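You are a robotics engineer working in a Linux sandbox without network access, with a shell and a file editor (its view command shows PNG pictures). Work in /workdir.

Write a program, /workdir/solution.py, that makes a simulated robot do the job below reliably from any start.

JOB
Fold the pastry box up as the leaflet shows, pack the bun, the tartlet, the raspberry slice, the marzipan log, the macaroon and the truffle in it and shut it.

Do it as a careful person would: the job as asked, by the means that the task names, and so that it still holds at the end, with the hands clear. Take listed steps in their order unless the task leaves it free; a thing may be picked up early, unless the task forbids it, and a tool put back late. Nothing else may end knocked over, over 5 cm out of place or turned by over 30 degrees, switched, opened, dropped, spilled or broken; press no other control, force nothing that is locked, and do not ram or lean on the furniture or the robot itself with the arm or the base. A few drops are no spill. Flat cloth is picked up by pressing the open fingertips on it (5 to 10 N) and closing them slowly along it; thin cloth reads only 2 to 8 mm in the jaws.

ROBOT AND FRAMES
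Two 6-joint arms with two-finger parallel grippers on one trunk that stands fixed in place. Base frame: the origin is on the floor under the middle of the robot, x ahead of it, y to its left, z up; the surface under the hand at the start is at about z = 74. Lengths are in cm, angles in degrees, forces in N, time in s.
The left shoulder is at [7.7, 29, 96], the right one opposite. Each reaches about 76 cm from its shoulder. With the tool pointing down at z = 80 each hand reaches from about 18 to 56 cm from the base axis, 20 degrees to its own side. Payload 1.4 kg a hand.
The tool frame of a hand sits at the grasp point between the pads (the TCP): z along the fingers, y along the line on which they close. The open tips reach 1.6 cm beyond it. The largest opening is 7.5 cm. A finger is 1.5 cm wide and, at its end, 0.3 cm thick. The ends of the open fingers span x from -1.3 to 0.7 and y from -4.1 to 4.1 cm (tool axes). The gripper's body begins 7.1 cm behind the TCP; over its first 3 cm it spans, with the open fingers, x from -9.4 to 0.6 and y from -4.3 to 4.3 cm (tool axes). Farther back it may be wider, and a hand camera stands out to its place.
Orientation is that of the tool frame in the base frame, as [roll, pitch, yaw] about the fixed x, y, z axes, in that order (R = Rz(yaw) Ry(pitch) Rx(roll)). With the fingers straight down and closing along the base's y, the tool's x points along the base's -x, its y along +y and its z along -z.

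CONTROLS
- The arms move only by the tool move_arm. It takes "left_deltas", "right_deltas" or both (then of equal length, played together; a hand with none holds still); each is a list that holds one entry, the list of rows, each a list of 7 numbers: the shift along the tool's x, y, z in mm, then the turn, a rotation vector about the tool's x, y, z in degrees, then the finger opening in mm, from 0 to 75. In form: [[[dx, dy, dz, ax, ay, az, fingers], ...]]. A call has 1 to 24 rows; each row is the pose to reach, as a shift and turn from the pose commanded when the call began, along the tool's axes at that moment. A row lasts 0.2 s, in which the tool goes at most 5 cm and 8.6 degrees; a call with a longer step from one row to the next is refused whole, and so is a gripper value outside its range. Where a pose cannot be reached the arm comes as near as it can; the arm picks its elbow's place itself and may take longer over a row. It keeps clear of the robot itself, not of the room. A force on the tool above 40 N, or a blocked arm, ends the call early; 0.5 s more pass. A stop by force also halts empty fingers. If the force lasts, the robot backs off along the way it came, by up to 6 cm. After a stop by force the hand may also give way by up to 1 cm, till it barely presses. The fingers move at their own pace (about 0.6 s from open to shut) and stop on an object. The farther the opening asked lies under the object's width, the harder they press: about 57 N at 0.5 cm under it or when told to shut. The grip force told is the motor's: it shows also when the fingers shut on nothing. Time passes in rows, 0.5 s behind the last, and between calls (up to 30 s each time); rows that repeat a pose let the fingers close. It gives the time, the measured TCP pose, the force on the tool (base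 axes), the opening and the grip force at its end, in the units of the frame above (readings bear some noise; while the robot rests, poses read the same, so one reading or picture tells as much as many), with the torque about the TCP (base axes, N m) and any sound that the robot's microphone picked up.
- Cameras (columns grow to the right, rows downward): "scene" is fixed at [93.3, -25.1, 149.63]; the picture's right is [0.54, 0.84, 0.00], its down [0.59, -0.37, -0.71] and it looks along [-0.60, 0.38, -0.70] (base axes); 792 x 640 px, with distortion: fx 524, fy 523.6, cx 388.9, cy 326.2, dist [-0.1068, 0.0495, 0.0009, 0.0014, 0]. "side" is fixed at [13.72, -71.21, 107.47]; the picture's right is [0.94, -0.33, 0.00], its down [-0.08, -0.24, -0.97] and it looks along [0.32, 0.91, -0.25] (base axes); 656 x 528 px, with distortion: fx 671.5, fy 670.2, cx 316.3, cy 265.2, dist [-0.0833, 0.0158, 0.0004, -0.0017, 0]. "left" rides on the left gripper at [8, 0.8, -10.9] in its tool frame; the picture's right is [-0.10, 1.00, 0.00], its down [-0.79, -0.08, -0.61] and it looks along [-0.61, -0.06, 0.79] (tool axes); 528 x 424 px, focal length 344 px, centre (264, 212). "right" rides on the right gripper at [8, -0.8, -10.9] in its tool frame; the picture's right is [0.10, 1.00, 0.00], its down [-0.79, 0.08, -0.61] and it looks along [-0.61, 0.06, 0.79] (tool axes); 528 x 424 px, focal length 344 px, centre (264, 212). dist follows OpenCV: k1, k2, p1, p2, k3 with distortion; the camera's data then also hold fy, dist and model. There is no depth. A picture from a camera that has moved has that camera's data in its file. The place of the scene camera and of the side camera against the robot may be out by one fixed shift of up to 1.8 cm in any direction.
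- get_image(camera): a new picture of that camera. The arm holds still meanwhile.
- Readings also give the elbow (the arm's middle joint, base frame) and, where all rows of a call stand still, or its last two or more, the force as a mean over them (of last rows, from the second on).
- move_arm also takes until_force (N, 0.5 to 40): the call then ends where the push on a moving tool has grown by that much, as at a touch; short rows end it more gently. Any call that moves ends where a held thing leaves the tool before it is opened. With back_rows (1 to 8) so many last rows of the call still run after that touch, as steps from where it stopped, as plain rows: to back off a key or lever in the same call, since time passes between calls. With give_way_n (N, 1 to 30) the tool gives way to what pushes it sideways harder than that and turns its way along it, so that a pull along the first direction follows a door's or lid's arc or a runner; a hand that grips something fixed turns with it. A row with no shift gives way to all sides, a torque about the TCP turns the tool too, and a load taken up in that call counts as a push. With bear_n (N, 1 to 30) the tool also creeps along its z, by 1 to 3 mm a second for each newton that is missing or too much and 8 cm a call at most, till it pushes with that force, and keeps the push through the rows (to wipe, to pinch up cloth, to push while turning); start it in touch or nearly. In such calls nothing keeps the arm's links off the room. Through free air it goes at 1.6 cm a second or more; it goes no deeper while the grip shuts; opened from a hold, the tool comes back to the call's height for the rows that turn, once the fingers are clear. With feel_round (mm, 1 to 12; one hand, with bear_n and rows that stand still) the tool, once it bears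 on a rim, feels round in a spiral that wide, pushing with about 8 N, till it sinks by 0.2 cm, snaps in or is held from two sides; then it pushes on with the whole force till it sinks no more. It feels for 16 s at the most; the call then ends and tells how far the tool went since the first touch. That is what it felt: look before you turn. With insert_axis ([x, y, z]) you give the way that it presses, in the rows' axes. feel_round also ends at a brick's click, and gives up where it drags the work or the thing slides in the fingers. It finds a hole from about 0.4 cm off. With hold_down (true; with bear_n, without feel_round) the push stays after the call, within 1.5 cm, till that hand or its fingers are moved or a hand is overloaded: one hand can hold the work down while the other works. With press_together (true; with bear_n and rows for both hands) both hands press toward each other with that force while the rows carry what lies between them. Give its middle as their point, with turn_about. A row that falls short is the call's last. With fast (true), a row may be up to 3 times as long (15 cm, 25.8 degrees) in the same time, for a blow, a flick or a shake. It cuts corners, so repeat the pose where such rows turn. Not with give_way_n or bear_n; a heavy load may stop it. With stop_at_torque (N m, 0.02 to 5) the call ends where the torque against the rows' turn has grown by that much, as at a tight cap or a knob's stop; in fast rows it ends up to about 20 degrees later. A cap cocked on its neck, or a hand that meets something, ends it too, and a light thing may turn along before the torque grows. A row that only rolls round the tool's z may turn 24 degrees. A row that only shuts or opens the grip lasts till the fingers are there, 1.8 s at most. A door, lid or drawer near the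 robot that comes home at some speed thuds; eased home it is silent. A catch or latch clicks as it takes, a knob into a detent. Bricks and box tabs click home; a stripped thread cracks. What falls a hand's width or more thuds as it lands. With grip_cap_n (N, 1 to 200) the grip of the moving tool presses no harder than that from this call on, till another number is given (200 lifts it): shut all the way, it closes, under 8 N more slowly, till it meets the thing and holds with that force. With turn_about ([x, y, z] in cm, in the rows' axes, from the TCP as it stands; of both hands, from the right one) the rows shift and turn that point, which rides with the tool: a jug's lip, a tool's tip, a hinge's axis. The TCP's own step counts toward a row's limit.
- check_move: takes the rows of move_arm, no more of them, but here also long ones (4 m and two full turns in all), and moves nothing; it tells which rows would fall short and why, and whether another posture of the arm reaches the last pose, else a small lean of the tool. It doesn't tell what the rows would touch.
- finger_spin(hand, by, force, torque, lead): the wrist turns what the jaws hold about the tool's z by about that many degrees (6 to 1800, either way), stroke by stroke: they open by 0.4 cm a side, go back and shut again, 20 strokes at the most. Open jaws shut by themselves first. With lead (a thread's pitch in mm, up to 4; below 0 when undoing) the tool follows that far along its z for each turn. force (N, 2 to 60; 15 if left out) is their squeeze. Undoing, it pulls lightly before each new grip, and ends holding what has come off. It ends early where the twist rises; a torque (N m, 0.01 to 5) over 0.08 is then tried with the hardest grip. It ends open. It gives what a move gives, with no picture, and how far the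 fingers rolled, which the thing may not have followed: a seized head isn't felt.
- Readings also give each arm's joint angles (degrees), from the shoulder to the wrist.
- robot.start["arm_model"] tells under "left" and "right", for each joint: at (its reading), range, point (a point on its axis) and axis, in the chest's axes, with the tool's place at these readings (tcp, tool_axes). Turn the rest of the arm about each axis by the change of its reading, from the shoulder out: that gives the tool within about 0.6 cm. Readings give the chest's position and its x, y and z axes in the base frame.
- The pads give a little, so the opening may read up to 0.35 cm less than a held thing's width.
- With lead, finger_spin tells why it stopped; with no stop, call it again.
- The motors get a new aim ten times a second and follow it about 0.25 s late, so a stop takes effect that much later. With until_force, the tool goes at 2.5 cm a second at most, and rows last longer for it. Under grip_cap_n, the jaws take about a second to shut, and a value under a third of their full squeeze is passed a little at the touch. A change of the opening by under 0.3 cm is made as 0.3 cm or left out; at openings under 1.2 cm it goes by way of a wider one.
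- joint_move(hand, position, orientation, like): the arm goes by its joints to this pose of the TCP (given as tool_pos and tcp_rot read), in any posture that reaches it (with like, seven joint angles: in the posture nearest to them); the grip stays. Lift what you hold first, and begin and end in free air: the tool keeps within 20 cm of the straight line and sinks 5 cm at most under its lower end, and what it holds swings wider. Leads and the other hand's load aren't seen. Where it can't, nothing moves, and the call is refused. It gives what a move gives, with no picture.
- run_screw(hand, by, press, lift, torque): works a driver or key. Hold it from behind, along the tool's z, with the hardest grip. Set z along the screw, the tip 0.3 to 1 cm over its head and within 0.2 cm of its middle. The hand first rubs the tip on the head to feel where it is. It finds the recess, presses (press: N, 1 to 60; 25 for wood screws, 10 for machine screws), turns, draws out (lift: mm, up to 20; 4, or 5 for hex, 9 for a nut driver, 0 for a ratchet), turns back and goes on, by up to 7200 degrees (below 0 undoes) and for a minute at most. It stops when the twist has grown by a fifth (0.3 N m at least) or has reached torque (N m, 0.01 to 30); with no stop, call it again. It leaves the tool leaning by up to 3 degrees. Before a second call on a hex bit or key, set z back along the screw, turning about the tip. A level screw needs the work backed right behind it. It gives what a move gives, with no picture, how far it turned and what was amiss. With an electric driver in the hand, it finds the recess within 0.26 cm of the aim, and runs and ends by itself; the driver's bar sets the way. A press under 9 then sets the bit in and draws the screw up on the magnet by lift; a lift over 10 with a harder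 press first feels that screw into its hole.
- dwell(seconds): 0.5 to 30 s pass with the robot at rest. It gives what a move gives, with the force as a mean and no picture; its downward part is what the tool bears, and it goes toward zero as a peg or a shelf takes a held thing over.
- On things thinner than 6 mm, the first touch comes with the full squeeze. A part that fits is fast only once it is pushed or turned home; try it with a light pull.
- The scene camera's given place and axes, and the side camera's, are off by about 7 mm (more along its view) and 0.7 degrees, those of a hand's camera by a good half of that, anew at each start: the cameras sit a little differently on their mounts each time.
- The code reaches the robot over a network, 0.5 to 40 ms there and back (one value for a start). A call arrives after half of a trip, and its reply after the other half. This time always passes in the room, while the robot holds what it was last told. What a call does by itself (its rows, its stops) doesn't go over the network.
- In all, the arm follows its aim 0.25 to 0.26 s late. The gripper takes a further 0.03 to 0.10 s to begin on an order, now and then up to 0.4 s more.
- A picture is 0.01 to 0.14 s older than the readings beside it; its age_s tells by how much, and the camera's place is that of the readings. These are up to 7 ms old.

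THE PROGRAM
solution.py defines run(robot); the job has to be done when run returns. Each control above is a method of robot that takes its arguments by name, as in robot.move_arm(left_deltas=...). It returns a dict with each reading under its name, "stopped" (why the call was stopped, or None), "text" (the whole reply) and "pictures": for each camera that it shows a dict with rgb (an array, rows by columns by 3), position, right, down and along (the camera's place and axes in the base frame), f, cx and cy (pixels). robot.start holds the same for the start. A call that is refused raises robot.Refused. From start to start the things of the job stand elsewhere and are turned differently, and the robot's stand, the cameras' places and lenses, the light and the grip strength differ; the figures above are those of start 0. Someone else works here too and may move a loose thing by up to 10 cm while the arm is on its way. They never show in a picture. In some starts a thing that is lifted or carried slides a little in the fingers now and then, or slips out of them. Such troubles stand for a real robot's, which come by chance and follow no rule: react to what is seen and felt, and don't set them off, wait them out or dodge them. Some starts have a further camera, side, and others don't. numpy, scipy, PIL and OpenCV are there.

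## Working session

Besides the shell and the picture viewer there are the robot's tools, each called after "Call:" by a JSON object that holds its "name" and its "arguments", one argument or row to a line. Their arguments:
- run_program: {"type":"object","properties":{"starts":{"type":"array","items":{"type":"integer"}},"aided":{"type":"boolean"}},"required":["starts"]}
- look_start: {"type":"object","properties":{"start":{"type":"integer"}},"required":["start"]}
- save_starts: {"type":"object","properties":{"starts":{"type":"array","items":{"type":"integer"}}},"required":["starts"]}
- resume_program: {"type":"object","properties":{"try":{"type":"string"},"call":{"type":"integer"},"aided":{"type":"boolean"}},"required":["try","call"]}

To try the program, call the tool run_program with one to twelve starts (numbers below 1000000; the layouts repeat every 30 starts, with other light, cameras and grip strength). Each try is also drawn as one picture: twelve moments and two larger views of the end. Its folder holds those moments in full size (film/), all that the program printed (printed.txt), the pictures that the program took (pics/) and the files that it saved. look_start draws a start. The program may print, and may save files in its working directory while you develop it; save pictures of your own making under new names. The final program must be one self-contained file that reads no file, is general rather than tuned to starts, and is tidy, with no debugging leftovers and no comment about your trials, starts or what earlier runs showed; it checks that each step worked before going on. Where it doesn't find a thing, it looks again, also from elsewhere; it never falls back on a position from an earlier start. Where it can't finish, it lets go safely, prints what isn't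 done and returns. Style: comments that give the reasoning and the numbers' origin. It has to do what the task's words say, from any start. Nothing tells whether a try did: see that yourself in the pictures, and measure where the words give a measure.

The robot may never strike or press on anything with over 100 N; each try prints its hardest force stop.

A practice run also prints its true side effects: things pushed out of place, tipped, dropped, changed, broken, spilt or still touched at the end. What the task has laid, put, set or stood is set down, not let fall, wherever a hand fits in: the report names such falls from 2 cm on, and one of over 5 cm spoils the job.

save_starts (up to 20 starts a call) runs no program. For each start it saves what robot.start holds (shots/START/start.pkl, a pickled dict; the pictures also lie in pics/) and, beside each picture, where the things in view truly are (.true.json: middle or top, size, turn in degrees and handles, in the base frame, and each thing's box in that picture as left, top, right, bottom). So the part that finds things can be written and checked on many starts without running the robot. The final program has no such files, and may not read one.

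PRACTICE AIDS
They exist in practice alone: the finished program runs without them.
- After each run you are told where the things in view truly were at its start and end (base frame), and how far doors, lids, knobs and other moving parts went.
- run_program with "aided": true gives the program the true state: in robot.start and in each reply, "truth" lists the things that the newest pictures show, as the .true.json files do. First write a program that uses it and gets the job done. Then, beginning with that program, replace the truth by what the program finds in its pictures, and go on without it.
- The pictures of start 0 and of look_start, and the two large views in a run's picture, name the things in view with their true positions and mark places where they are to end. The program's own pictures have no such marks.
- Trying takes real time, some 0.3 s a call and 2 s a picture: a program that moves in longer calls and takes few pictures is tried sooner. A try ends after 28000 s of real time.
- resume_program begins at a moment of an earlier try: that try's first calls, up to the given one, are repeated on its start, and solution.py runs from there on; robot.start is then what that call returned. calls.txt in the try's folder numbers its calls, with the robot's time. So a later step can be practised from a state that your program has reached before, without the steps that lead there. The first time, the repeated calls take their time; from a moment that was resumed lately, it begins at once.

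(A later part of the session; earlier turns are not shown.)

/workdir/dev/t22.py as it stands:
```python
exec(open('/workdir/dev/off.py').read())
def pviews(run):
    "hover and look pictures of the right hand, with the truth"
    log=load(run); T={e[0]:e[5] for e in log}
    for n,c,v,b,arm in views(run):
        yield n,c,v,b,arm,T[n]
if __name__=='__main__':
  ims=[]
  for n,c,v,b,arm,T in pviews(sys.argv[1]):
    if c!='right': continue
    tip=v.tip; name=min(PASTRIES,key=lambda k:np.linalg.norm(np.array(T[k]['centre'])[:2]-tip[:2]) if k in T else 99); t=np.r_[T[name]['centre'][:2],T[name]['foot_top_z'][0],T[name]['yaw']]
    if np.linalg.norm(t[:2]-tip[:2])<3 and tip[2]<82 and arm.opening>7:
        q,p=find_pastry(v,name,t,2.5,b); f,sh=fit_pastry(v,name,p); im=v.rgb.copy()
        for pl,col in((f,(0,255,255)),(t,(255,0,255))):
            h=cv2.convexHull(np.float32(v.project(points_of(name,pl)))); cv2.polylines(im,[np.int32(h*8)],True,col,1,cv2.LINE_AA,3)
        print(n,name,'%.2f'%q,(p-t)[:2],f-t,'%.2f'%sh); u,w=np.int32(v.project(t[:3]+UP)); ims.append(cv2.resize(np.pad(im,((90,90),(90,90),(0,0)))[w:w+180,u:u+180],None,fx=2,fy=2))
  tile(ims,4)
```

```bash
cd /workdir; cat src/55_fold.py
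```

```text
# ----------------------------------------------------------------------------------------- folding

# All poses from here on are in the box's frame.  A crease that is held for some seconds keeps about
# 0.62 of its angle beyond the first 6 degrees, so each fold goes far past its aim.
FREE_GRIP = 200                  # the cap that lifts the cap
FLIPS = (1, -1)                  # the two ways round in which a hand can close across a line
SKEWS = (0, 12, 22, 30)          # leaning about the closing line adds to the reach


def rest_after(angle):
    return 0.62 * (angle - 6)


def sink(press):
    """How far below the surface the tips read under a press: the pads and the links give."""
    return 0.2 + 0.022 * press


class Hinge(namedtuple("Hinge", "point out flip skew", defaults=(0,))):
    """Poses about a crease.  The flat flap lies along `out` from `point`; the hand closes across the
    crease, with its outer finger on the flap's side."""

    def step(self, u, z, roll, opening, anchor=0.0, press=0.0, share=None):
        """The hand rolled so that its outer finger rises.  The point that lies u outward of the crease
        and z above it is the inner tip (anchor -1), the outer one (1) or between; `share` says the same
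        of where the hand presses down."""
        out = np.array(self.out, float)
        R = turn(np.cross(out, UP), roll) @ pointing_down(self.flip * out)
        half = self.flip * R[:, 1] * opening / 2
        tip = self.point + u * out + z * UP - anchor * half - 0.65 * sin(self.skew) * R[:, 2]
        at = tip + (anchor if share is None else share) * half * (1 + 0.4 / max(opening, 2))
        return Step(tip, R @ turn(Y, -self.skew), opening, -press * UP, at)

    def gripping(self, angle, opening, depth=1.3, press=0.0):
        """The hand lined up with the flap at this angle, its tips `depth` from the crease."""
        return self.step(depth * cos(angle), depth * sin(angle), angle - 90, opening, press=press)._replace(at=np.array(self.point))


def hovering(step):
    return step._replace(tip=np.r_[step.tip[:2], max(step.tip[2], 7.5 + abs(step.R[2, 1]) * step.opening / 2)], force=None)


# Flaps that lie on the table: where the hand works on the crease, the way out, and the flap's length.
FLAPS = {
    "left side": ((-9.15, 0, 0), (-1, 0, 0), 4.8), "right side": ((9.15, 0, 0), (1, 0, 0), 4.8),
    "left lid wing": ((-8.67, 22, 0), (-1, 0, 0), 3.96), "right lid wing": ((8.67, 22, 0), (1, 0, 0), 3.96),
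    "lid flap": ((0, 28.3, 0), (0, 1, 0), 3.97), "wall top": ((0, -12.96, 0), (0, -1, 0), 5.37),
}


def hinges(name):
    """At the wall top the fingers' plates have to pass between the ears, so they are set in the middle."""
    point, out, _ = FLAPS[name]
    return [Hinge(tuple(point + (2.7 * flip * X if name == "wall top" else 0 * X)), out, flip) for flip in FLIPS]


def pinch_step(hinge, inside, roll, opening, press=22, share=-1.0, inward=5):
    """The inner tip presses on the card, `inside` the crease.  Its friction and the arm's inward push
    bear the squeeze."""
    step = hinge.step(-inside, HALF_CARD - sink(press) + 0.3 * sin(max(roll, 0)), roll, opening, -1, press, share)
    return step._replace(force=step.force - inward * np.array(hinge.out))


def pinch_poses(hinge, length):
    landing = pinch_step(hinge, 6.8 - length, 0, 7.5)
    return [hovering(landing), landing, pinch_step(hinge, 1.5, 26, length + 1.5)]


def pinch_up(job, hinge, length, angle, top=28, slack=0.7):
    """Lifts a flap off the table.  The inner tip holds the blank down inside the crease, the outer one
    squeezes on the flap's edge, and the hand rolls about the inner one.  The squeeze is too light to
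    buckle the card."""
    arm, level = job.left, -2.3                           # the inner tip stands on card, the outer on the table
    reach, shut = length * cos(angle), length - slack
    inside = min(6.8 - reach, 2.4)
    wide, snug = inside + reach + 0.7, inside + reach + 0.1
    job.approach(arm, hinge.step(-inside, max(1.2, length * sin(angle) + 0.6), level, wide, -1))
    # The fingers close under a light press only: under the full one they judder and jam.
    job.act(arm, [hinge.step(-inside, 0, level, wide, -1), pinch_step(hinge, inside, -3, wide, 7, -0.3, 0)], 0.2)
    job.act(arm, [pinch_step(hinge, inside, -3, snug, 7, -0.3, 0)] * 2 + [pinch_step(hinge, inside, -3, snug, share=-0.7, inward=0)], 0.25)
    job.act(arm, [pinch_step(hinge, inside, -3, snug, share=-0.7)._replace(opening=shut)] * 4, 0.3, grip_cap_n=11)
    for roll in np.linspace(0, top, 4)[1:]:
        inside = max(arm.opening - length + 0.1, 0)
        steps = [pinch_step(hinge, inside, roll, arm.opening, press, inward=press - 17) for press in range(22, 15, -1)]
        steps = [step for step in steps if job.fits(arm, step, 2) and arm.strain(job.box.step(step)) < 0.9]
        if not steps:
            break
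        job.act(arm, [steps[0]._replace(opening=shut)], 0.15, grip_cap_n=11)
        job.wait(5 if roll == top else 1.5)
    # The press goes first: opening under it would wedge the inner tip into the table.
    job.act(arm, [hinge.step(-inside, 0.1, roll, arm.opening, -1)._replace(opening=shut)], 0.4)
    job.act(arm, [hinge.step(-inside, 0.8, roll, min(arm.opening + 1.5, 7.5), -1), hinge.step(-inside, 2.5, 10, 7.5, -1), hinge.step(-inside, 7, 0, 7.5, -1)],
            grip_cap_n=FREE_GRIP)


def overfold_poses(hinge, length, top):
    return [hinge.step(length + 1.5, 2, -12, 5, 1), hinge.gripping(78, 0), hinge.gripping(top, 0, press=6), hinge.gripping(90, 4, 8)]


def overfold(job, hinge, length, angle, top, least=1.2):
    """Takes a raised flap by its faces, the tips `least` from the crease, and folds it to `top`.
    Pressing down at the crease keeps the rest of the box from tipping up."""
    arm = job.left
    lean = next((a for a in np.arange(np.clip(70 - angle, 0, 25), 0, -2) if job.fits(arm, hinge.step(length + 1, 3, -a, 5, 1))), 0)
    # The outer tip goes as far under the flap as it can without touching the table, where it would jam.
    u, z = length * cos(angle), length * sin(angle)
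    overlap = min(z / cos(lean) - 0.25, length - least)
    u, z = u - overlap * sin(lean), z - overlap * cos(lean) - 0.2
    opening = min(overlap * np.tan(np.radians(abs(90 - lean - angle))) + 2.6, 7)
    outside = lambda gap, back: hinge.step(u + gap + back * sin(lean), z + back * cos(lean), -lean, opening, 1)
    job.approach(arm, outside(0.9, overlap + 1))
    job.act(arm, [outside(0.9, 0.3), outside(0, 0)], 0.3)
    # The shutting fingers draw the flap into line with them, and the blank slides to suit.
    job.box.place[:2] += (job.box.R @ hinge.out)[:2] * (u - z * np.tan(np.radians(lean)) - opening / 2 / cos(lean))
    depth = length - overlap
    job.act(arm, [hinge.gripping(90 - lean, 0, (z + opening / 2 * sin(lean)) / cos(lean))] * 2 + [hinge.gripping(90 - lean, 0, depth)] * 3)
    if arm.opening < 0.08:                                # card reads 0.2
        raise Trouble("the fingers missed a flap")
    hold = 8
    if overlap < 2:
        top, hold = min(top, 105), 3                      # too little in hand for the full fold
    top = next((a for a in range(top, 70, -1) if job.fits(arm, hinge.gripping(a, 0, depth), 1)), 70)
    job.act(arm, [hinge.gripping(a, 0, depth, press=6) for a in np.linspace(90 - lean, top, 6)], 0.5)
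    job.wait(hold)
    loose = max(rest_after(top) + 10, 90 - lean)
    job.act(arm, [hinge.gripping(a, 0, depth, press=3) for a in np.linspace(top, loose, 4)]
            + [hinge.gripping(loose, 4, depth)] * 2 + [hinge.gripping(loose, 4, length + 1.5), hinge.gripping(90, 4, 8)])


def flatten_step(hinge, length, angle, z, press=0.0, wider=0.0):
    """The hand astride a flap, the inner tip standing a flap's length inside the crease and the outer
    pad on the flap's back."""
    inside, roll = length + 0.1, np.clip(angle - 80, 3, 28)
    if angle > 90 + roll:
        opening = (HALF_CARD * (1 + cos(angle)) + inside * sin(angle)) / sin(angle - roll)
    else:
        opening = inside * cos(roll) + length * cos(angle - roll) + HALF_CARD
    return hinge.step(-inside - press * roll / 860, z, roll, min(opening + wider, 7.5), -1, press)


def flatten_poses(hinge, length):
    return [flatten_step(hinge, length, 75, 7, 0, 1.2), flatten_step(hinge, length, 160, 0, 16)]


def flatten(job, hinge, length, angle, top=160):
    """Squeezes a standing flap down further than a hand that holds it could lean.  It gets within about
    8 degrees of `top`."""
    at, low = lambda *a: flatten_step(hinge, length, *a), HALF_CARD - sink(16) + 0.1
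    job.approach(job.left, at(angle, 6, 0, 1.2))
    job.act(job.left, [at(angle, 1, 0, 1.2), at(angle, 0.2, 0, 1.2), at(angle, low, 16, 1.2), at(angle, low, 16, 0.6)], 0.3)
    job.act(job.left, [at(a, low, 16) for a in np.repeat(np.linspace(angle, top, 12), 2)], 0.3)
    job.wait(8)
    job.act(job.left, [at(top, 0.2)] * 2 + [at(a, 0.5) for a in np.linspace(top, 90, 5)] + [at(90, 1, 0, 1), at(90, 7, 0, 1)], 0.5)


def holding(flip, skew, y, roll, press):
    """Shut fingertips that press the box on the table, or hover 2 cm over that spot.  The fingers'
    plates are set in the middle of the box, where they pass between the ears."""
    return Hinge((flip * (2.7 - 0.115 * skew), y, 0), (0, -1, 0), flip, skew).step(0, HALF_CARD - sink(press) if press else 2, roll, 0, 0, press)


def hold_need(arm, *spot):
    return Need(arm, {(flip, skew, *spot): [hovering(holding(flip, skew, *spot, 0)), holding(flip, skew, *spot, 17)]
                      for skew in SKEWS for flip in FLIPS})


def hold_down(job, arm, way):
    job.approach(arm, holding(*way, 0))
    press = next((press for press in range(17, 8, -1) if arm.strain(job.box.step(holding(*way, press))) < 0.8), 8)
    job.act(arm, [holding(*way, 4), holding(*way, press)], 0.25)


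def let_go(job, arm, way):
    job.act(arm, [holding(*way, 0), hovering(holding(*way, 0))], 0.4)


# The ears: the corner that each turns about, and how far it is folded.  The front ones are to lean
# on the front wall, and the back ones must not overhang the back wall's crease.
EARS = {"right back ear": (1, 1, 153), "left back ear": (-1, 1, 153), "left front ear": (-1, -1, 130), "right front ear": (1, -1, 130)}


def ear_step(name, flip, angle, opening, z=2.6):
    """The grip is far enough out for the fingers' plates to pass over the side wall."""
    sx, sy, _ = EARS[name]
    along = turn(UP, angle * sx * sy) @ (sy * Y)
    return Step(np.array([9.15 * sx, 7.82 * sy, z]) + along * (3.4 if flip > 0 else 4.8), pointing_down(flip * np.cross(UP, along)), opening)


def ear_need(arm, name):
    return Need(arm, {flip: [ear_step(name, flip, 0, 3, 7.5)] + [ear_step(name, flip, a, 0) for a in np.linspace(0, EARS[name][2] - 6, 6)]
                      for flip in FLIPS})


def fold_ear(job, name, flip):
    arm, angle, at = job.left, job.box.angles[name], lambda *a: ear_step(name, flip, *a)
    job.approach(arm, at(angle, 3.4, 6.5))
    job.act(arm, [at(angle, 3.4)] + [at(angle, 0)] * 4, 0.5)
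    if arm.opening < 0.08:
        raise Trouble(f"the fingers missed the {name}")
    top = next((a for a in range(EARS[name][2], 90, -2) if job.fits(arm, at(a, 0), 1)), 90)
    job.act(arm, [at(a, 0) for a in np.linspace(angle, top, 22)])
    job.wait(8)
    rest = job.box.angles[name] = rest_after(top)
    job.act(arm, [at(a, 0) for a in np.linspace(top, rest, 8)] + [at(rest, 2.5)] * 3 + [at(rest, 2.5, 8)])


# ---------------------------------------------------------------------------------- the front wall

# The wall top and the inner wall, creased beforehand, stand up from the front wall like a hook.  The
# left hand holds the base down.  The right one raises the wall against the ears with its outer
# finger, and closes the other over the hook to push it down inside, till its tabs click into the base.

def forward(angle):
    """The direction of a front panel that is folded this far from flat."""
    return np.array([0, -cos(angle), sin(angle)])


def hook_step(way, front, angle, opening, depth=2.6, force=0.0):
    step = Hinge(-8.15 * Y + 4.81 * forward(front), (0, -1, 0), *way).gripping(angle, opening, depth)
    return step._replace(force=force * forward(front + 90), at=step.tip)


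def scoop_step(way, y, z, lean, opening, inward=0.0, down=0.0):
    """The outer tip at (y, z)."""
    return Hinge((0, 0, 0), (0, -1, 0), *way).step(-y, z, -lean, opening, 1, 0, 0)._replace(force=inward * Y - down * UP)


def under_flap(crease, length, lean, opening, angle, push=0.0):
    """The outer tip 1.3 cm past a front panel's edge, whichever of the two touches first."""
    _, y, z = crease * Y + length * forward(angle) + HALF_CARD * forward(angle - 90) - 1.3 * forward(max(angle, 90 - lean))
    return y, max(z, 0.3), lean, opening, push * sin(angle), -push * cos(angle)


def under_hook(*args):
    return under_flap(-12.96, 5.37, 48, 2, *args)


def under_wall(*args):
    return under_flap(-8.15, 4.81, 40, 7.5, *args)


def scoop_need(arm):
    poses = lambda way: [scoop_step(way, -21, 6, 48, 2), scoop_step(way, -20.5, 0.2, 48, 2), scoop_step(way, *under_hook(98))]
    return Need(arm, {(flip, skew): poses((flip, skew)) for skew in SKEWS for flip in FLIPS})


def scoop_hook(job, way):
    """Slips a fingertip under the inner wall and pushes it up.  A push on its end bends the crease that
    is farther from there; a grip on its faces would bend the nearer one, which has to stay straight."""
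    arm, y, at = job.right, -12.96 - 5.37 * cos(job.hook()), lambda *a: scoop_step(way, *a)
    job.approach(arm, at(y - 2.5, 2.5, 48, 2))
    # The tip feels for the table and then keeps just off it: pushed along it, it would jam.
    job.act(arm, [at(y - 1.2, 0.3, 48, 2), at(y - 1.2, -0.15, 48, 2, 0, 3)], 0.15)
    z = (arm.pose()[0] - job.box.step(at(y, 0, 48, 2)).tip)[2].clip(-0.4, 0.2)
    job.act(arm, [at(y - 1.1, z + 0.4, 48, 2), at(y + 0.9, z + 0.4, 48, 2, 2)], 0.15)
    job.act(arm, [at(*under_hook(a, 4)) for a in np.linspace(max(job.hook(), 20), 98, 9)], 0.12)
    job.wait(5)
    job.act(arm, [at(*under_hook(a)) for a in (80, 60, 45)] + [at(-19, 4, 48, 2), at(-19.5, 7, 48, 2)], 0.4)


def on_wall(front, push):
    """The outer tip low on the wall, so that the inner one can come down far enough later."""
    _, y, z = -8.15 * Y + 2.2 * forward(front) + HALF_CARD * forward(front - 90)
    return y, z, np.interp(front, (50, 90), (46, 58)), 7.5, push * sin(front), -push * cos(front) / 2


def tucking(top, inner, inward, down):
    """The outer tip on the upright wall and the inner one 3.9 cm along the inner wall."""
    _, y, z = 0.68 * forward(90 + top) + 3.9 * forward(90 + top + inner) + HALF_CARD * forward(top + inner) + [0, 0.15, 4.81]
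    rise = max(z - 2.2, 0)
    return -8.3, z - rise, np.degrees(np.arctan2(rise, y)), np.hypot(rise, y), inward, down


def front_need(arm):
    def poses(way):
        return [hook_step(way, 0, 62, 4, 7), hook_step(way, 0, 62, 0), hook_step(way, 58, 90, 0), scoop_step(way, -14.5, 0.8, 40, 7.5),
                scoop_step(way, *on_wall(90, 0)), scoop_step(way, -8.3, 1, 0, 2.4), scoop_step(way, -9, 7, 0, 4)]
    return Need(arm, {(flip, skew): poses((flip, skew)) for skew in SKEWS for flip in FLIPS})


def lift_front(job, way, top=58):
    """Draws the front wall up by its hook, till it rests high enough for a fingertip to go under it."""
    arm, front, hook = job.right, job.box.angles["front wall"], job.hook()
    at = lambda *a, **k: hook_step(way, *a, **k)
    angle = min(front + hook, 90)
    job.approach(arm, at(front, angle, 4, 7))
    job.act(arm, [at(front, angle, 4)] + [at(front, angle, 0)] * 4)
    if arm.opening < 0.08:
        raise Trouble("the fingers missed the inner wall")
    job.act(arm, [at(a, min(a + hook, 90), 0, force=4) for a in np.linspace(front, top, 6)], 0.3)
    job.wait(5)
    rest = rest_after(top)
    job.act(arm, [at(rest, 90, 0)] + [at(rest, 90, 4)] * 2 + [at(rest, 85, 4, 7)])


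def raise_front(job, way):
    """Pushes the front wall upright once.  It springs back to about 52 degrees."""
    arm, front, at = job.right, job.box.angles["front wall"], lambda *a: scoop_step(way, *a)
    y, z = under_wall(front, 0)[:2]
    job.approach(arm, at(y - 3, z + 4, 40, 7.5))
    job.act(arm, [at(y - 2.2, z + 1, 40, 7.5), at(y - 1.7, z - 0.2, 40, 7.5)], 0.4)
    job.act(arm, [at(y, z - 0.1, 40, 7.5)], 0.2)
    job.act(arm, [at(*under_wall(a, 5)) for a in np.linspace(front, 90, 5)[1:]], 0.12)
    job.wait(4)
    job.act(arm, [at(*under_wall(a, 0)) for a in (80, 65, 50)] + [at(-13.5, 3.5, 40, 7.5), at(-14, 6, 40, 7.5)], 0.4)


def tuck_front(job, way):
    """Pushes the wall upright and the inner wall down inside it.  The hand ends astride both."""
    arm, front, hook, at = job.right, job.box.angles["front wall"], job.hook(), lambda *a: scoop_step(way, *a)
    y, z = on_wall(front, 0)[:2]
    job.approach(arm, at(y - 4, z + 3, 46, 7.5))
    job.act(arm, [at(y - 2, z, 46, 7.5)], 0.4)
    job.act(arm, [at(*on_wall(a, 8)) for a in np.linspace(front, 90, 3)], 0.2)
    # The hook drags the ears inward as it comes over them; easing off once lets them spring back.  It
    # pushes back with 1 N for every 5.5 degrees that it is bent from where it rests.
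    stages = [(50, 0, 8), (90, 0, 8), (90, 15, 8), (75, 0, 8), (90, 0, 8), (90, 20, 8), (90, 40, 6), (90, 55, 4), (90, 67, 3)]
    path = [on_wall(90, 8)] + [tucking(top, inner, inward, np.clip((top + inner - max(hook, 58)) / 5.5, 0, 11))
                               for top, inner, inward in stages if hook < 80 or top + inner > hook - 5]
    for a, b in zip(path, path[1:]):
        job.act(arm, [at(*stage) for stage in np.linspace(a, b, 6)[1:]], 0.3)


def lock_front(job, way):
    arm, at = job.right, lambda *a: scoop_step(way, *a)
    squeezing = lambda z, down: at(-8.3, z, 0, 1, 0, down)._replace(opening=0)
    astride = [at(-9.3, 7, 0, 6), at(-9.3, 1.8, 0, 6)]
    if job.hook() < 145:
        tuck_front(job, way)
    else:
        job.approach(arm, astride[0])
        job.act(arm, astride, 0.3)
    job.heard = ""
    for again in (True, False):
        # The full squeeze brings the tabs over their slots, and a light one, sliding down, draws them in.
        job.act(arm, [at(-8.3, 1.8, 0, 2.3)] * 2 + [squeezing(1.8, 0)] * 6)
        if not 0.7 < arm.opening < 1.1:                   # the two walls with an ear between them read 0.85
            break
        job.act(arm, [squeezing(1.8, 0)] * 3, grip_cap_n=8)
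        job.act(arm, [squeezing(1.2, 6)] + [squeezing(0.7, 12)] * 6 + [squeezing(1, 3)], 0.15, grip_cap_n=8)
        job.act(arm, [at(-9, 1.9, 0, 2.4)] * 3 + [at(-9, 7, 0, 2.4), at(-7.6, 7, 36, 0)], 0.4, grip_cap_n=FREE_GRIP)
        # The backs of the fingers press the rim's inner edge down, which takes the tabs home.
        job.act(arm, [at(-6.8, 5.5, 36, 0)] + [at(-6.8, 4.5, 36, 0, 0, 5)] * 8 + [at(-7.6, 7, 36, 0)], 0.2)
        if "click" in job.heard or not again:
            return
        job.act(arm, astride, 0.3)
    job.act(arm, [at(-9.5, 1.9, 0, 6)] * 3 + [at(-9.5, 6.5, 10, 6)], 0.4)


# ----------------------------------------------------------------------- the back wall and the lid

def backward(angle):
    return np.array([0, cos(angle), sin(angle)])


def flap_step(flip, back, opening, depth=2.0):
    """A grip on the lid's flap, with the back wall and the lid raised as one by `back`."""
    return Hinge(8.15 * Y + 20.15 * backward(back), (0, 1, 0), flip).gripping(min(82 + back, 138), opening, depth)


def push_step(skew, angle, along, slope, gap=0.0):
    """Shut fingertips, pointing down at `slope`, `along` cm up the outside of the lid, which stands at
    `angle` to the table.  The back wall takes 0.82 of that angle until it is upright.  While the lid is
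    flatter than the fingers' backs (20 degrees), its end rests on them."""
    off = HALF_CARD + 0.3 + gap + (15.35 - along) * np.tan(np.radians(max(slope + 20 - angle, 0)))
    z = unit(skew * X - backward(slope))
    x = unit(-X + z * z[0])
    return Step(8.15 * Y + 4.8 * backward(min(0.82 * angle, 90)) + along * backward(angle) + off * backward(angle - 90),
                np.column_stack([x, np.cross(z, x), z]), 0)


def behind_lid(skew, angle):
    """The first poses of a push: over the lid's end, under it, and by its outside."""
    _, y, z = 8.15 * Y + 4.8 * backward(0.82 * angle) + 15.35 * backward(angle)
    near = push_step(skew, angle, 13, 40, 0.5)
    return [push_step(skew, angle, 13, 70)._replace(tip=np.array([0, y + 3.7, z + 7])),
            near._replace(tip=np.array([0, y + 2, max(near.tip[2], 4)])), near]


def raising_step(skew, angle):
    return push_step(skew, angle, np.interp(angle, (65, 90), (13, 12)), np.interp(angle, (40, 115), (40, 60)))


def shutting_step(skew, angle):
    return push_step(skew, angle, np.interp(angle, (55, 100), (12, 9)), np.interp(angle, (55, 160), (42, 60)))


def tucker_step(way, y, z):
    return Hinge((0, 0, 0), (0, -1, 0), *way).step(-y, z, -45, 0)


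def lid_needs(job):
    """What the left hand needs to lift the lid by its flap and to push it, and the right one to hold the
    base and to guide the flap in."""
    pushes = lambda skew: behind_lid(skew, 18) + [raising_step(skew, 115)] + [shutting_step(skew, a) for a in (100, 160, 192)]
    return [Need(job.left, {flip: [flap_step(flip, 0, 4, 6)] + [flap_step(flip, back, 0) for back in (0, 30, 60)] for flip in FLIPS}),
            Need(job.left, {skew: pushes(skew) for skew in (0.5, 0.4, 0.6, 0.3, 0.7)}),
            hold_need(job.right, -2.5, -22),
            Need(job.right, {(flip, skew): [tucker_step((flip, skew), *p) for p in ((-10, 4), (-6.4, 6.9))] for skew in SKEWS for flip in FLIPS})]


def lift_lid(job, flip):
    """Lifts the lid by its flap, till it rests high enough for the fingers to go under it."""
    arm, back, at = job.left, job.box.angles["back wall"], lambda *a: flap_step(flip, *a)
    job.approach(arm, at(back, 4, 6))
    job.act(arm, [at(back, 4)] + [at(back, 0)] * 4)
    if arm.opening < 0.08:
        raise Trouble("the fingers missed the lid's flap")
    top = next((a for a in range(65, 40, -1) if job.fits(arm, at(a, 0), 1)), 40)
    job.act(arm, [at(a, 0) for a in np.linspace(back, top, 12)], 0.5)
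    job.wait(5)
    job.act(arm, [at(a, 0) for a in np.linspace(top, 37, 6)] + [at(37, 4)] * 2 + [at(37, 4, 7)])
    job.box.angles["back wall"] = 20


def get_behind_lid(job, skew):
    over, *under = behind_lid(skew, job.lid())
    job.approach(job.left, over)
    job.act(job.left, under, 0.5)


def leave_lid(job, skew, angle):
    over, under, _ = behind_lid(skew, angle)
    job.act(job.left, [under._replace(tip=under.tip + Y), over._replace(tip=over.tip + Y)], 0.5)


def raise_back(job, skew):
    start = job.lid()
    get_behind_lid(job, skew)
    job.box.angles.update({"back wall": 43, "lid": 8})
    job.act(job.left, [raising_step(skew, a) for a in np.linspace(start, 115, 14)], 0.3)
    job.wait(6)
    job.act(job.left, [raising_step(skew, a) for a in np.linspace(115, 45, 8)], 0.5)
    leave_lid(job, skew, 45)


def on_flap(angle):
    """Where the fingertips meet the lid's flap, 3 cm from its crease, when it is folded this far and the
    lid stands 20 degrees open."""
    _, y, z = 8.05 * Y + 4.8 * UP + 15.35 * backward(160) + 3 * backward(160 + angle) + 0.4 * backward(70 + angle)
    return y, z


def shut_lid(job, skew, way):
    """The left hand pushes the lid over, which trails it by 5 degrees.  The right one stops the box from
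    sliding, and then holds the flap in while its edge comes down past the front wall."""
    left, right = job.left, job.right
    pushing, tucker = lambda *angles: [shutting_step(skew, a) for a in angles], lambda *point: tucker_step(way, *point)
    job.approach(right, tucker(-10.5, 4.5))
    job.act(right, [tucker(-8.6, 3.8)], 0.15)
    start = job.lid()
    get_behind_lid(job, skew)
    job.box.angles.update({"back wall": 52, "lid": 52})   # where it springs back to if it isn't held
    job.act(left, pushing(*np.linspace(start, 156, 18)), 0.25)
    job.act(left, pushing(160, 164), 0.15)
    job.act(right, [tucker(-11.5, 5), tucker(-11.5, 9.5)], 0.3)
    job.act(right, [tucker(*on_flap(a)) for a in range(35, 126, 15)], 0.15)
    job.act(left, pushing(*np.linspace(164, 175, 8)), 0.3,
            along=[job.box.step(tucker(*point)) for point in np.linspace(on_flap(125), (-6.3, 5.7), 8)])
    # A flap that stands on the wall holds the hand 1.2 cm up; pushing on would bend it out.
    if (left.pose()[0] - job.box.step(*pushing(175)).tip)[2] > 0.95:
        job.act(left, pushing(168, 156), 0.15)
        job.act(right, [tucker(-14, 6)])
        job.act(left, pushing(*np.linspace(156, 100, 10)), 0.3)
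        return job.act(left, [push_step(skew, 100, 9, 50, 4), push_step(skew, 100, 21, 50, 4)], 0.4)
    job.act(left, pushing(179), 0.15)
    job.act(right, [tucker(-9.5, 6.5)], 0.15)
    job.act(left, pushing(185, 192), 0.15)
    job.wait(8)
    job.act(left, pushing(185, 178), 0.15)
    job.act(right, [tucker(-14, 9)])
    job.act(left, [push_step(skew, 178, 9, 60, 5)], 0.15)
```

```bash
cd /workdir; sed -n 1,110p src/30_vision.py; cat src/45_ground.py; cat dev/pload.py dev/pdata.py
```

```text
# ---------------------------------------------------------------------------------- seeing the box

OUTLINE, FAINT, BUSY = range(3)      # how a mark shows: card against table, a crease, card on card
BLURS = 7, 5, 3.5, 2.5, 2, 1.5, 1.5  # how far, in pixels, a mark feels for its line in each round of a fit
FAR_BLURS = (20, 20, 14, 14, 10, 10) + BLURS
Marks = namedtuple("Marks", "points panels normals looks scale")
# A fit holds the first camera with what is known of its pose, the standard errors of the place and
# the loose creases, the marks found and sought on each panel, and the share found of all sought.
Fit = namedtuple("Fit", "box eye axes information doubt found support count")


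def sample(image, pixels):
    pixels = pixels.astype(np.float32)
    return cv2.remap(image, pixels[..., 0], pixels[..., 1], cv2.INTER_LINEAR, borderValue=0)


class View:
    """A picture with its camera, and the maps that things are found by."""

    def __init__(self, picture, arm=None, others=(), mount=None):
        """`arm` carries the camera, `others` may be in its way, and `mount` is a fixed camera's true pose."""
        self.picture, self.rgb = picture, picture["rgb"]
        if arm:
            (self.eye, self.axes), self.joints, self.tip = arm.camera(), arm.joints, arm.pose()[0]
        else:
            u, _, vt = np.linalg.svd(np.array([picture[k] for k in ("right", "down", "along")], float).T)
            self.eye, self.axes = mount or (np.array(picture["position"], float), u @ vt)    # the given axes are rounded
        self.free = self.clear_of_arms(arm, others)
        image = self.rgb.astype(np.float32) + 4
        smooth = cv2.GaussianBlur(image, (0, 0), 0.9)
        red, green, blue = np.moveaxis(np.log(smooth), -1, 0)
        self.colours = np.dstack([(red + green + blue) / 3, red - green, green - blue])
        # log(red / blue) ignores light and shade; card stands about 0.27 above the table in it.
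        self.tan = red - blue
        self.light = np.log(cv2.GaussianBlur(image.mean(2), (0, 0), 0.6))
        # The flutes in a cut edge show as dark dashes, which make the picture busy there.
        slopes = cv2.Sobel(self.light, -1, 1, 0) ** 2 + cv2.Sobel(self.light, -1, 0, 1) ** 2
        self.busy = np.sqrt(cv2.GaussianBlur(slopes, (0, 0), 1.3)) / 8

    def clear_of_arms(self, rider, others):
        """1 where no part of the robot is in the way.  A hand's body fills the last quarter of its own picture."""
        mask = np.zeros(self.rgb.shape[:2], np.uint8)
        parts = [part for arm in others for part in arm.parts()] + [grid((0, PLATFORM[0]), (-42, 42), (88, PLATFORM[1]))]
        if rider:
            mask[int(0.77 * len(mask)):] = 1
            parts += rider.parts()[:2]
        for part in parts:
            part = part[(part - self.eye) @ self.axes[:, 2] > 2]
            if len(part) > 2:
                cv2.fillConvexPoly(mask, cv2.convexHull(np.int32(self.project(part))), 1)
        return 1 - cv2.dilate(mask, np.ones((17, 17), np.uint8)).astype(np.float32)

    def pixels(self, Q):
        """Pixels of points given in the camera's own axes."""
        depth, p = np.maximum(Q[..., 2], 1e-3), self.picture
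        x, y = Q[..., 0] / depth, Q[..., 1] / depth
        if "dist" in p:
            k1, k2, p1, p2, k3 = p["dist"]
            r2 = np.minimum(x * x + y * y, 1.3)           # the polynomial holds only within the picture
            gain = 1 + r2 * (k1 + r2 * (k2 + r2 * k3))
            x, y = x * gain + 2 * p1 * x * y + p2 * (r2 + 2 * x * x), y * gain + p1 * (r2 + 2 * y * y) + 2 * p2 * x * y
        return np.stack([p["f"] * x + p["cx"] - 0.5, p.get("fy", p["f"]) * y + p["cy"] - 0.5], -1)

    def project(self, points):
        return self.pixels((points - self.eye) @ self.axes)


def flat_marks(box):
    return np.array([abs(box.angles[name]) < 12 for name in NAMES])[MARK_PANEL]


def outline_of(box, eye):
    """The marks, the way off each across the line of sight, and whether the mark is part of the outline:
    an edge or a folded crease, beside which a ray meets no panel (all in the box's frame)."""
    turns, shifts = placements(box.angles)
    P, along = box.marks(), np.einsum("nij,nj->ni", turns[MARK_PANEL], MARK_ALONG)
    beside = np.cross(along, P - eye)
    beside *= (np.sign((beside * np.cross(along, turns[MARK_PANEL, :, 2])).sum(1)) / np.linalg.norm(beside, axis=1))[:, None]
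    return P, beside, np.isinf(ray_hits(eye, P + 0.6 * beside, turns, shifts).min(0)) & ((MARK_KIND == CUT) | ~flat_marks(box))


def visible_marks(view, box, eye, axes, left_out=()):
    """The box's marks that this camera sees, and what each should look like from there."""
    eye, axes = (eye - box.origin) @ box.R, box.R.T @ axes
    turns, shifts = placements(box.angles)
    P, _, alone = outline_of(box, eye)
    along, normal = np.einsum("nij,nj->ni", turns[MARK_PANEL], MARK_ALONG), turns[MARK_PANEL, :, 2]
    project = lambda points: view.pixels((points - eye) @ axes)
    uv, distance = project(P), np.linalg.norm(P - eye, axis=1)
    scale = view.picture["f"] / distance                                   # pixels to the cm
    run = project(P + 0.1 * along) - uv
    length = np.linalg.norm(run, axis=1) + 1e-9
    normals = np.c_[run[:, 1], -run[:, 0]] / length[:, None]
    across = ((project(P + 0.1 * np.cross(along, normal)) - uv) * normals).sum(1)
    normals *= np.where(across < 0, -1, 1)[:, None]
    facing = np.sign(((eye - P) * normal).sum(1))

    hits = ray_hits(eye, P + normal * (facing * HALF_CARD)[:, None], turns, shifts)
    hits[MARK_PANEL, np.arange(len(P))] = np.inf
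    seen = (hits.min(0) > 1 - 0.45 / distance) & (length > 0.03 * scale) & (sample(view.free, uv[None])[0] > 0.9)
    flat_crease = (MARK_KIND == CREASE) & flat_marks(box) & (facing > 0) & (abs(across) > 0.04 * scale)
    seen &= alone | np.isin(MARK_KIND, (CUT, SLOT)) | flat_crease
    seen &= ~np.isin(MARK_PANEL, left_out)

    looks = np.where(alone, OUTLINE, np.where(MARK_KIND == CREASE, FAINT, BUSY))
    outer_face = np.sign(((project(P + 0.1 * normal) - uv) * normals).sum(1))
    lift = HALF_CARD * np.where(looks == OUTLINE, outer_face, np.where(MARK_KIND == CUT, 0, facing))
    return Marks(*(a[seen] for a in (MARK_POINT + np.outer(lift, UP), MARK_PANEL, normals, looks, scale)))


# ---------------------------------------------------------------------------------- the free table

class Ground:
    """Where the table is bare, from pictures of the scene camera with the arms in different places."""
    CELL = 0.5
    XS, YS = np.arange(5, 90, CELL), np.arange(-45, 80, CELL)

    def __init__(self, views, box):
        cells = grid(self.XS, self.YS, [TABLE]).reshape(len(self.XS), len(self.YS), 3)
        under = ray_hits(1e4 * UP, (cells.reshape(-1, 3) - box.origin) @ box.R, *placements(box.angles))
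        off_blank = self.distance(np.isfinite(under.min(0)).reshape(cells.shape[:2]))
        seen, bare, dark = np.any([self.classify(view, cells, off_blank) for view in views], 0)
        blank = off_blank < 1.3
        # The near edge runs across the robot's front, and the blank lies on the table.
        firm = self.shape(bare | blank & seen, cv2.MORPH_OPEN, 1.5)[:, (self.YS > 0) & (self.YS < 55)]
        firsts = [self.XS[column.argmax()] for column in firm.T if column.any()]
        self.edge = min(np.percentile(firsts, 20), box.point(box.marks())[:, 0].min() + 5)

        # A hidden cell is taken to be like the nearest one seen.  Slivers of table colour are no room,
        # and specks such as knots in the wood are no obstacles.
        nearest = tuple(distance_transform_edt(~seen, return_distances=False, return_indices=True))
        free = self.shape(bare[nearest] | blank, cv2.MORPH_OPEN, 1.5)
        labels = cv2.connectedComponents(np.uint8(free), connectivity=4)[1]
        free = self.shape(labels == labels.flat[off_blank.argmin()], cv2.MORPH_CLOSE, 1)
        # The board is the one broad dark patch.  A hand may pass over it, but not over what else there is.
        # The box may overhang the near edge, where all but the board is the floor or the robot itself.
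        board = (dark & ~bare)[nearest] & ~free & (self.XS > self.edge + 2)[:, None]
        self.board = self.shape(self.shape(board, cv2.MORPH_CLOSE, 3), cv2.MORPH_OPEN, 6)
        by_board = self.distance(self.board) < 5
        free |= (self.XS < self.edge + 14)[:, None] & ~by_board
        self.room = [self.distance(~clear) - self.distance(clear) for clear in (free, free | by_board)]

    def distance(self, mask):
        return distance_transform_edt(~mask) * self.CELL

    def shape(self, mask, how, radius):
        disc = cv2.getStructuringElement(cv2.MORPH_ELLIPSE, (int(2 * radius / self.CELL) + 1,) * 2)
        return cv2.morphologyEx(np.uint8(mask), how, disc) > 0

    def classify(self, view, cells, off_blank):
        """The cells seen, those bare, and those of dark wood.  The table's colour drifts with the glare,
        so it is learnt round the blank and followed outward."""
        uv = view.project(cells)
        seen = sample(view.free, uv) > 0.9
        colour = np.stack([sample(view.tan, uv), sample(cv2.blur(view.light, (3, 3)), uv)], -1)
        expected = np.median(colour[seen & (off_blank > 1.3) & (off_blank < 4)], 0)
        spread = lambda a: cv2.GaussianBlur(a, (0, 0), 7 / self.CELL).reshape(a.shape)
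        for reach in (4, 7, 10, 14, 18, 24, 30, 40):
            tan, light = np.moveaxis(colour - expected, -1, 0)
            # The leaflet is 0.15 bluer than the table; shade makes the table a little redder as well as darker.
            bare = seen & (abs(tan + 0.15 * light) < 0.055) & (light > -0.4) & (light < 0.2)
            trusted = np.float32(bare & (off_blank > 1.3) & (off_blank < reach))[..., None]
            expected = (spread(colour * trusted) + 1e-3 * expected) / (spread(trusted) + 1e-3)
        return seen, bare, seen & (tan > 0.08) & (light < -0.45)

    def room_for(self, places, points):
        """How near, at each place of the box, these points of its frame come to an obstacle (below 0
        inside one).  The pastries on their board are 3 cm high, and the leaflet leans back."""
        room = np.full(len(places), np.inf)
        c, s = cos(places[:, 2]), sin(places[:, 2])
        for x, y, z in points:
            i = np.clip((places[:, 0] + c * x - s * y - self.XS[0]) / self.CELL + 0.5, 0, len(self.XS) - 1).astype(int)
            k = np.clip((places[:, 1] + s * x + c * y - self.YS[0]) / self.CELL + 0.5, 0, len(self.YS) - 1).astype(int)
            room = np.minimum(room, self.room[int(z > 3.3)][i, k] + 0.2 * max(z, 0))
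        return room


exec(open('/workdir/dev/off.py').read())
def pdata(which=lambda t:True):
    for tag,pic,eye,axes,free,bp,P,vis in pickle.load(open('/tmp/pdata.pkl','rb')):
        if not which(tag): continue
        v=View(pic,None,(),(eye,axes)); v.free=np.unpackbits(free).reshape(v.rgb.shape[:2]).astype(np.float32)
        yield tag,v,Box(bp),P,vis
# pastry pictures with truth -> /tmp/pdata.pkl : (tag, picture, eye, axes, free, box place, {name: place})
exec(open('/workdir/dev/t22.py').read().split("if __name__")[0])
D=[]
def add(tag,v,b,T,shift=0):
    P={}
    for n in PASTRIES:
        if n not in T: continue
        t=np.r_[T[n]['centre'][:2],T[n]['foot_top_z'][0],T[n]['yaw']]
        if t[2]<75.2: P[n]=t
    vis={n:t for n,t in P.items() if sample(v.free,v.project(t[:3]+circle(PASTRIES[n].width/2+.8,1.2))[None]).min()>.9 and (t[:3]-v.eye)@v.axes[:,2]>5}
    if b is not None and b.angles['left side']>45:
        vis={n:t for n,t in vis.items() if np.isinf(np.where((h:=ray_hits((v.eye-b.origin)@b.R,(t[:3]+circle(1.5,1.9,60)-b.origin)@b.R,*placements(b.angles)))<1,h,np.inf)).all()}
    if vis: D.append((tag,{k:x for k,x in v.picture.items()},v.eye,v.axes,np.packbits(v.free>.5),b.place,P,list(vis)))
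for s in range(30):
    st=start(s); A=[Arm(h,st) for h in('left','right')]; T=truths(s); b=tbox(T)
    add(f's{s}r',View(st['pictures']['right'],A[1],A[:1]),b,T); add(f's{s}s',View(st['pictures']['scene'],None,A),b,T)
for run in sys.argv[1:]:
    S={e[0]:e[4] for e in load(run)}; k=0
    for n,c,v,b,arm,T in pviews(run):
        if c=='right' and arm.opening>7 and S[n] and S[n]['angles']['back wall']>20: add(f'{run[-2:]}:{n}',v,Box(S[n]['place'],S[n]['angles']),T)
pickle.dump(D,open('/tmp/pdata.pkl','wb')); print(len(D))
```

```bash
cd /workdir; cat src/65_pack.py; cat dev/t27.py; cat dev/ed.py; ls -la /tmp/pdata.pkl
```

```text
# ----------------------------------------------------------------------------------------- packing

GENTLE_GRIP = 3.5                # half of what dents a pastry, and ten times its weight
EMPTY = 1                        # fingers that read less than this hold no pastry
HOVER = 4.7                      # from here the camera sees a pastry whole, ahead of the fingers
OVER_BOARD, OVER_WALL = 4.3, 6.3  # how high a pastry's foot is carried: 1.3 cm over the others, and over the rim


def grip_step(place, heading, lean, opening, up=0):
    """The fingertips just over a pastry's foot; friction keeps them 0.3 cm higher.  The hand leans outward,
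    which adds to its reach and lifts the fingers' slanted edge clear of the walls."""
    R = turn(UP, heading) @ turn(Y, -lean) @ DOWN
    return Step(place[:3] + (0.75 + up) * UP + R @ [0.15, 0, 0.45], R, opening)


def clearance(arm, step, points):
    """How far the points stay from the wedge of the fingers and from the camera."""
    local = (points - step.tip) @ step.R
    x, y, z = local.T
    wedge = np.max([z, x - 0.7, (1.28 * z - 0.6 - x) / 1.62, -9.4 - x, (abs(y) + 0.36 * z - step.opening / 2 - 0.3) / 1.06, abs(y) - 5], 0)
    return min(wedge.min(), np.linalg.norm(local - arm.camera_place, axis=1).min() - 3)


def slot_of(name):
    return np.array([*PASTRIES[name].slot, HALF_CARD, 90])


def put_need(arm, box, name):
    """The headings and leans in which a hand has room to let go of a pastry in its slot.  The wedge
    is drawn a little large, and a light touch only nudges the box."""
    earlier = list(PASTRIES)[:list(PASTRIES).index(name)]
    points = np.concatenate([box.marks()] + [points_of(other, slot_of(other)) for other in earlier])
    ways = {(90 + off, lean): grip_step(slot_of(name), 90 + off, lean, PASTRIES[name].width + 0.5)
            for off in ((0, -10, 10) if name in LONG else (0, -12, 12, -24, 24)) for lean in (28, 34, 22, 38, 16, 10)}
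    room = {way: clearance(arm, step, points) for way, step in ways.items()}
    return Need(arm, {way: [step, hovering(step)] for way, step in ways.items() if room[way] > min(max(room.values()), 0.1) - 0.5})


def pack_needs(job):
    """The back row is the hardest to reach."""
    return [put_need(job.right, job.box, name) for name, pastry in PASTRIES.items() if pastry.slot[1] > 0]


def choose_grip(job, name, place):
    """How well a pastry can be had (below 0 it can't), and the headings and leans to take it and to put
    it in.  It swivels in the soft grip as it lands, so the two leans may differ; and closing fingers
    turn a long one straight, so they may be set a little askew."""
    arm, box = job.right, job.box
    points = np.concatenate([box.point(box.marks())] + [points_of(*item) for item in job.pastries.items() if item[0] != name])
    ease = lambda *steps: min(min(arm.margin(step.tip, step.R) for step in steps) / 4, 1)
    puts = {way: ease(*map(box.step, steps)) - abs(way[0] - 90) / 200 - abs(way[1] - 26) / 300
            for way, steps in put_need(arm, box, name).ways.items()}
    options = []
    for heading, askew in grid((place[3], place[3] + 180), range(-24, 25, 8)) if name in LONG else grid(range(0, 360, 10), [0]):
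        for lean in range(-26, 43, 4):
            step, hover = (grip_step(place, heading + askew, lean, PASTRIES[name].width + 2.2, up) for up in (0, HOVER))
            worth = ease(step, hover)
            if worth > -1:
                worth = min(worth, clearance(arm, step, points) + 0.4) - abs(askew) / 80 - abs(arm.joints_for(step.tip, step.R)[0][5]) / 2000
                put = max(puts, key=lambda way: puts[way] - abs(way[1] - lean) / 90)
                options.append((worth + puts[put] - abs(put[1] - lean) / 90, worth, (heading + askew, lean), put))
    return max(options)[1:] if options else (-1, None, None)


def pick_up(job, name, way):
    """A last picture from just over the pastry takes out what the calibration leaves.  Gives its place."""
    arm, width, place = job.right, PASTRIES[name].width, job.pastries[name]
    hover = grip_step(place, *way, 7.5, HOVER)
    job.travel(arm, hover, job.height(), grip_cap_n=FREE_GRIP)
    job.settle(arm, hover)
    view = job.view(arm)
    sure, found = find_pastry(view, name, place, 2.5, job.box)
    if sure < 0.6 * SURE or abs(sin(found[3] - place[3])) > 0.5:
        raise Trouble(f"the {name} has been moved")
    # The view is slanted, so along it an error in the hand's height shows as a shift: half of that is believed.
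    shift, ahead = at_level(view, found, place[2])[:3] - place[:3], turn(UP, way[0])[:, 0]
    shift -= np.clip(shift @ ahead / 2, -0.6, 0.6) * ahead
    place = np.r_[place[:3] + shift, found[3]]
    at = lambda opening, up=0: grip_step(place, *way, opening, up)
    wide = min(width + 2.2 + (5.4 * abs(sin(way[0] - place[3])) if name in LONG else 0), 7.5)
    job.move(arm, [at(wide, HOVER), at(wide, 2.5)], 0.4)
    job.settle(arm, at(wide, 2.5))
    job.move(arm, [at(wide)], 0.2)
    job.move(arm, [at(0)], grip_cap_n=GENTLE_GRIP)
    if not width - 1.7 < arm.opening < width + 0.9:       # the pads and the pastry give by up to 1.1 cm
        job.move(arm, [at(wide)] * 4 + [at(wide, HOVER)], 0.3)
        raise Trouble(f"the fingers missed the {name}")
    return place


def carry(job, goal):
    """To over the goal, no higher than need be."""
    arm, steps = job.right, []
    (tip, R), end = arm.pose(), arm.joints_for(goal.tip, goal.R)[0]
    count = int(max(abs(end - arm.joints).max() / 4, np.linalg.norm(goal.tip - tip) / 2)) + 1
    for share in np.linspace(0, 1, count + 1):
        p, R = arm.pose(arm.joints + share * (end - arm.joints))
        near = np.linalg.norm((p - job.box.origin)[:2]) < 19
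        steps.append(Step(np.r_[p[:2], TABLE + 0.4 + (OVER_WALL if near else OVER_BOARD)], R, 0))
    over = goal._replace(tip=np.r_[goal.tip[:2], steps[-1].tip[2]])
    job.move(arm, steps + [over] * 2, 0.6, carrying=True)
    job.settle(arm, over)
    if arm.opening < EMPTY:
        raise Trouble("the pastry has slipped out")


def set_down(job, name, place, way):
    """Shutting the fingers again over it tells whether it has stayed down."""
    arm, at = job.right, lambda opening, up: grip_step(place, *way, opening, up)
    for spare in (0.5, 1.2, 2):
        wide = max(PASTRIES[name].width, arm.opening) + spare
        job.move(arm, [at(0, 1.7), at(0, -0.1)], 0.25, carrying=True)
        job.move(arm, [at(wide, -0.1)] * 4)
        job.move(arm, [at(wide, 2.5), at(wide, OVER_WALL)], 0.25)
        job.move(arm, [at(0, OVER_WALL)])
        if arm.opening < EMPTY:
            break
    job.pastries[name] = place


exec(open('/workdir/dev/off.py').read())
R=pickle.load(open('/tmp/pcol.pkl','rb'))
def f(c,k):
    r,g,b=np.log(c+k).T; return np.stack([(r+g+b)/3,r-g,g-b],-1)
for k in (4,30):
  print('offset',k)
  for n in PASTRIES:
    for box in (False,True):
        S=[(np.median(f(sk,k)[3:15] if 'log' in n else f(sk,k),0),np.median(f(rg,k),0)) for t,m,bx,sk,rg in R if m==n and bx==box]
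        if not S: continue
        S=np.array(S); d=S[:,0]-S[:,1]
        print(' ',n[:4],'box' if box else '   ',len(S),'abs',S[:,0,1:].mean(0),'sd',S[:,0,1:].std(0),'| rel',d.mean(0),'sd',d.std(0),'| ground',S[:,1].mean(0),S[:,1].std(0))
def sub(f,a,b):
    s=open(f).read(); assert s.count(a)==1,(f,a,s.count(a)); open(f,'w').write(s.replace(a,b))
def between(f,a,b,new):
    s=open(f).read(); i=s.index(a); j=s.index(b,i) if b else len(s); open(f,'w').write(s[:i]+new+s[j:])
H,A,M,V,C,G,P,F,K,J=['/workdir/src/'+n+'.py' for n in '00_head 10_arm 20_model 30_vision 40_calibrate 45_ground 50_plan 55_fold 60_pastry 70_job'.split()]
-rw-r--r-- 1 agent agent 129346486 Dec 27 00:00 /tmp/pdata.pkl
```

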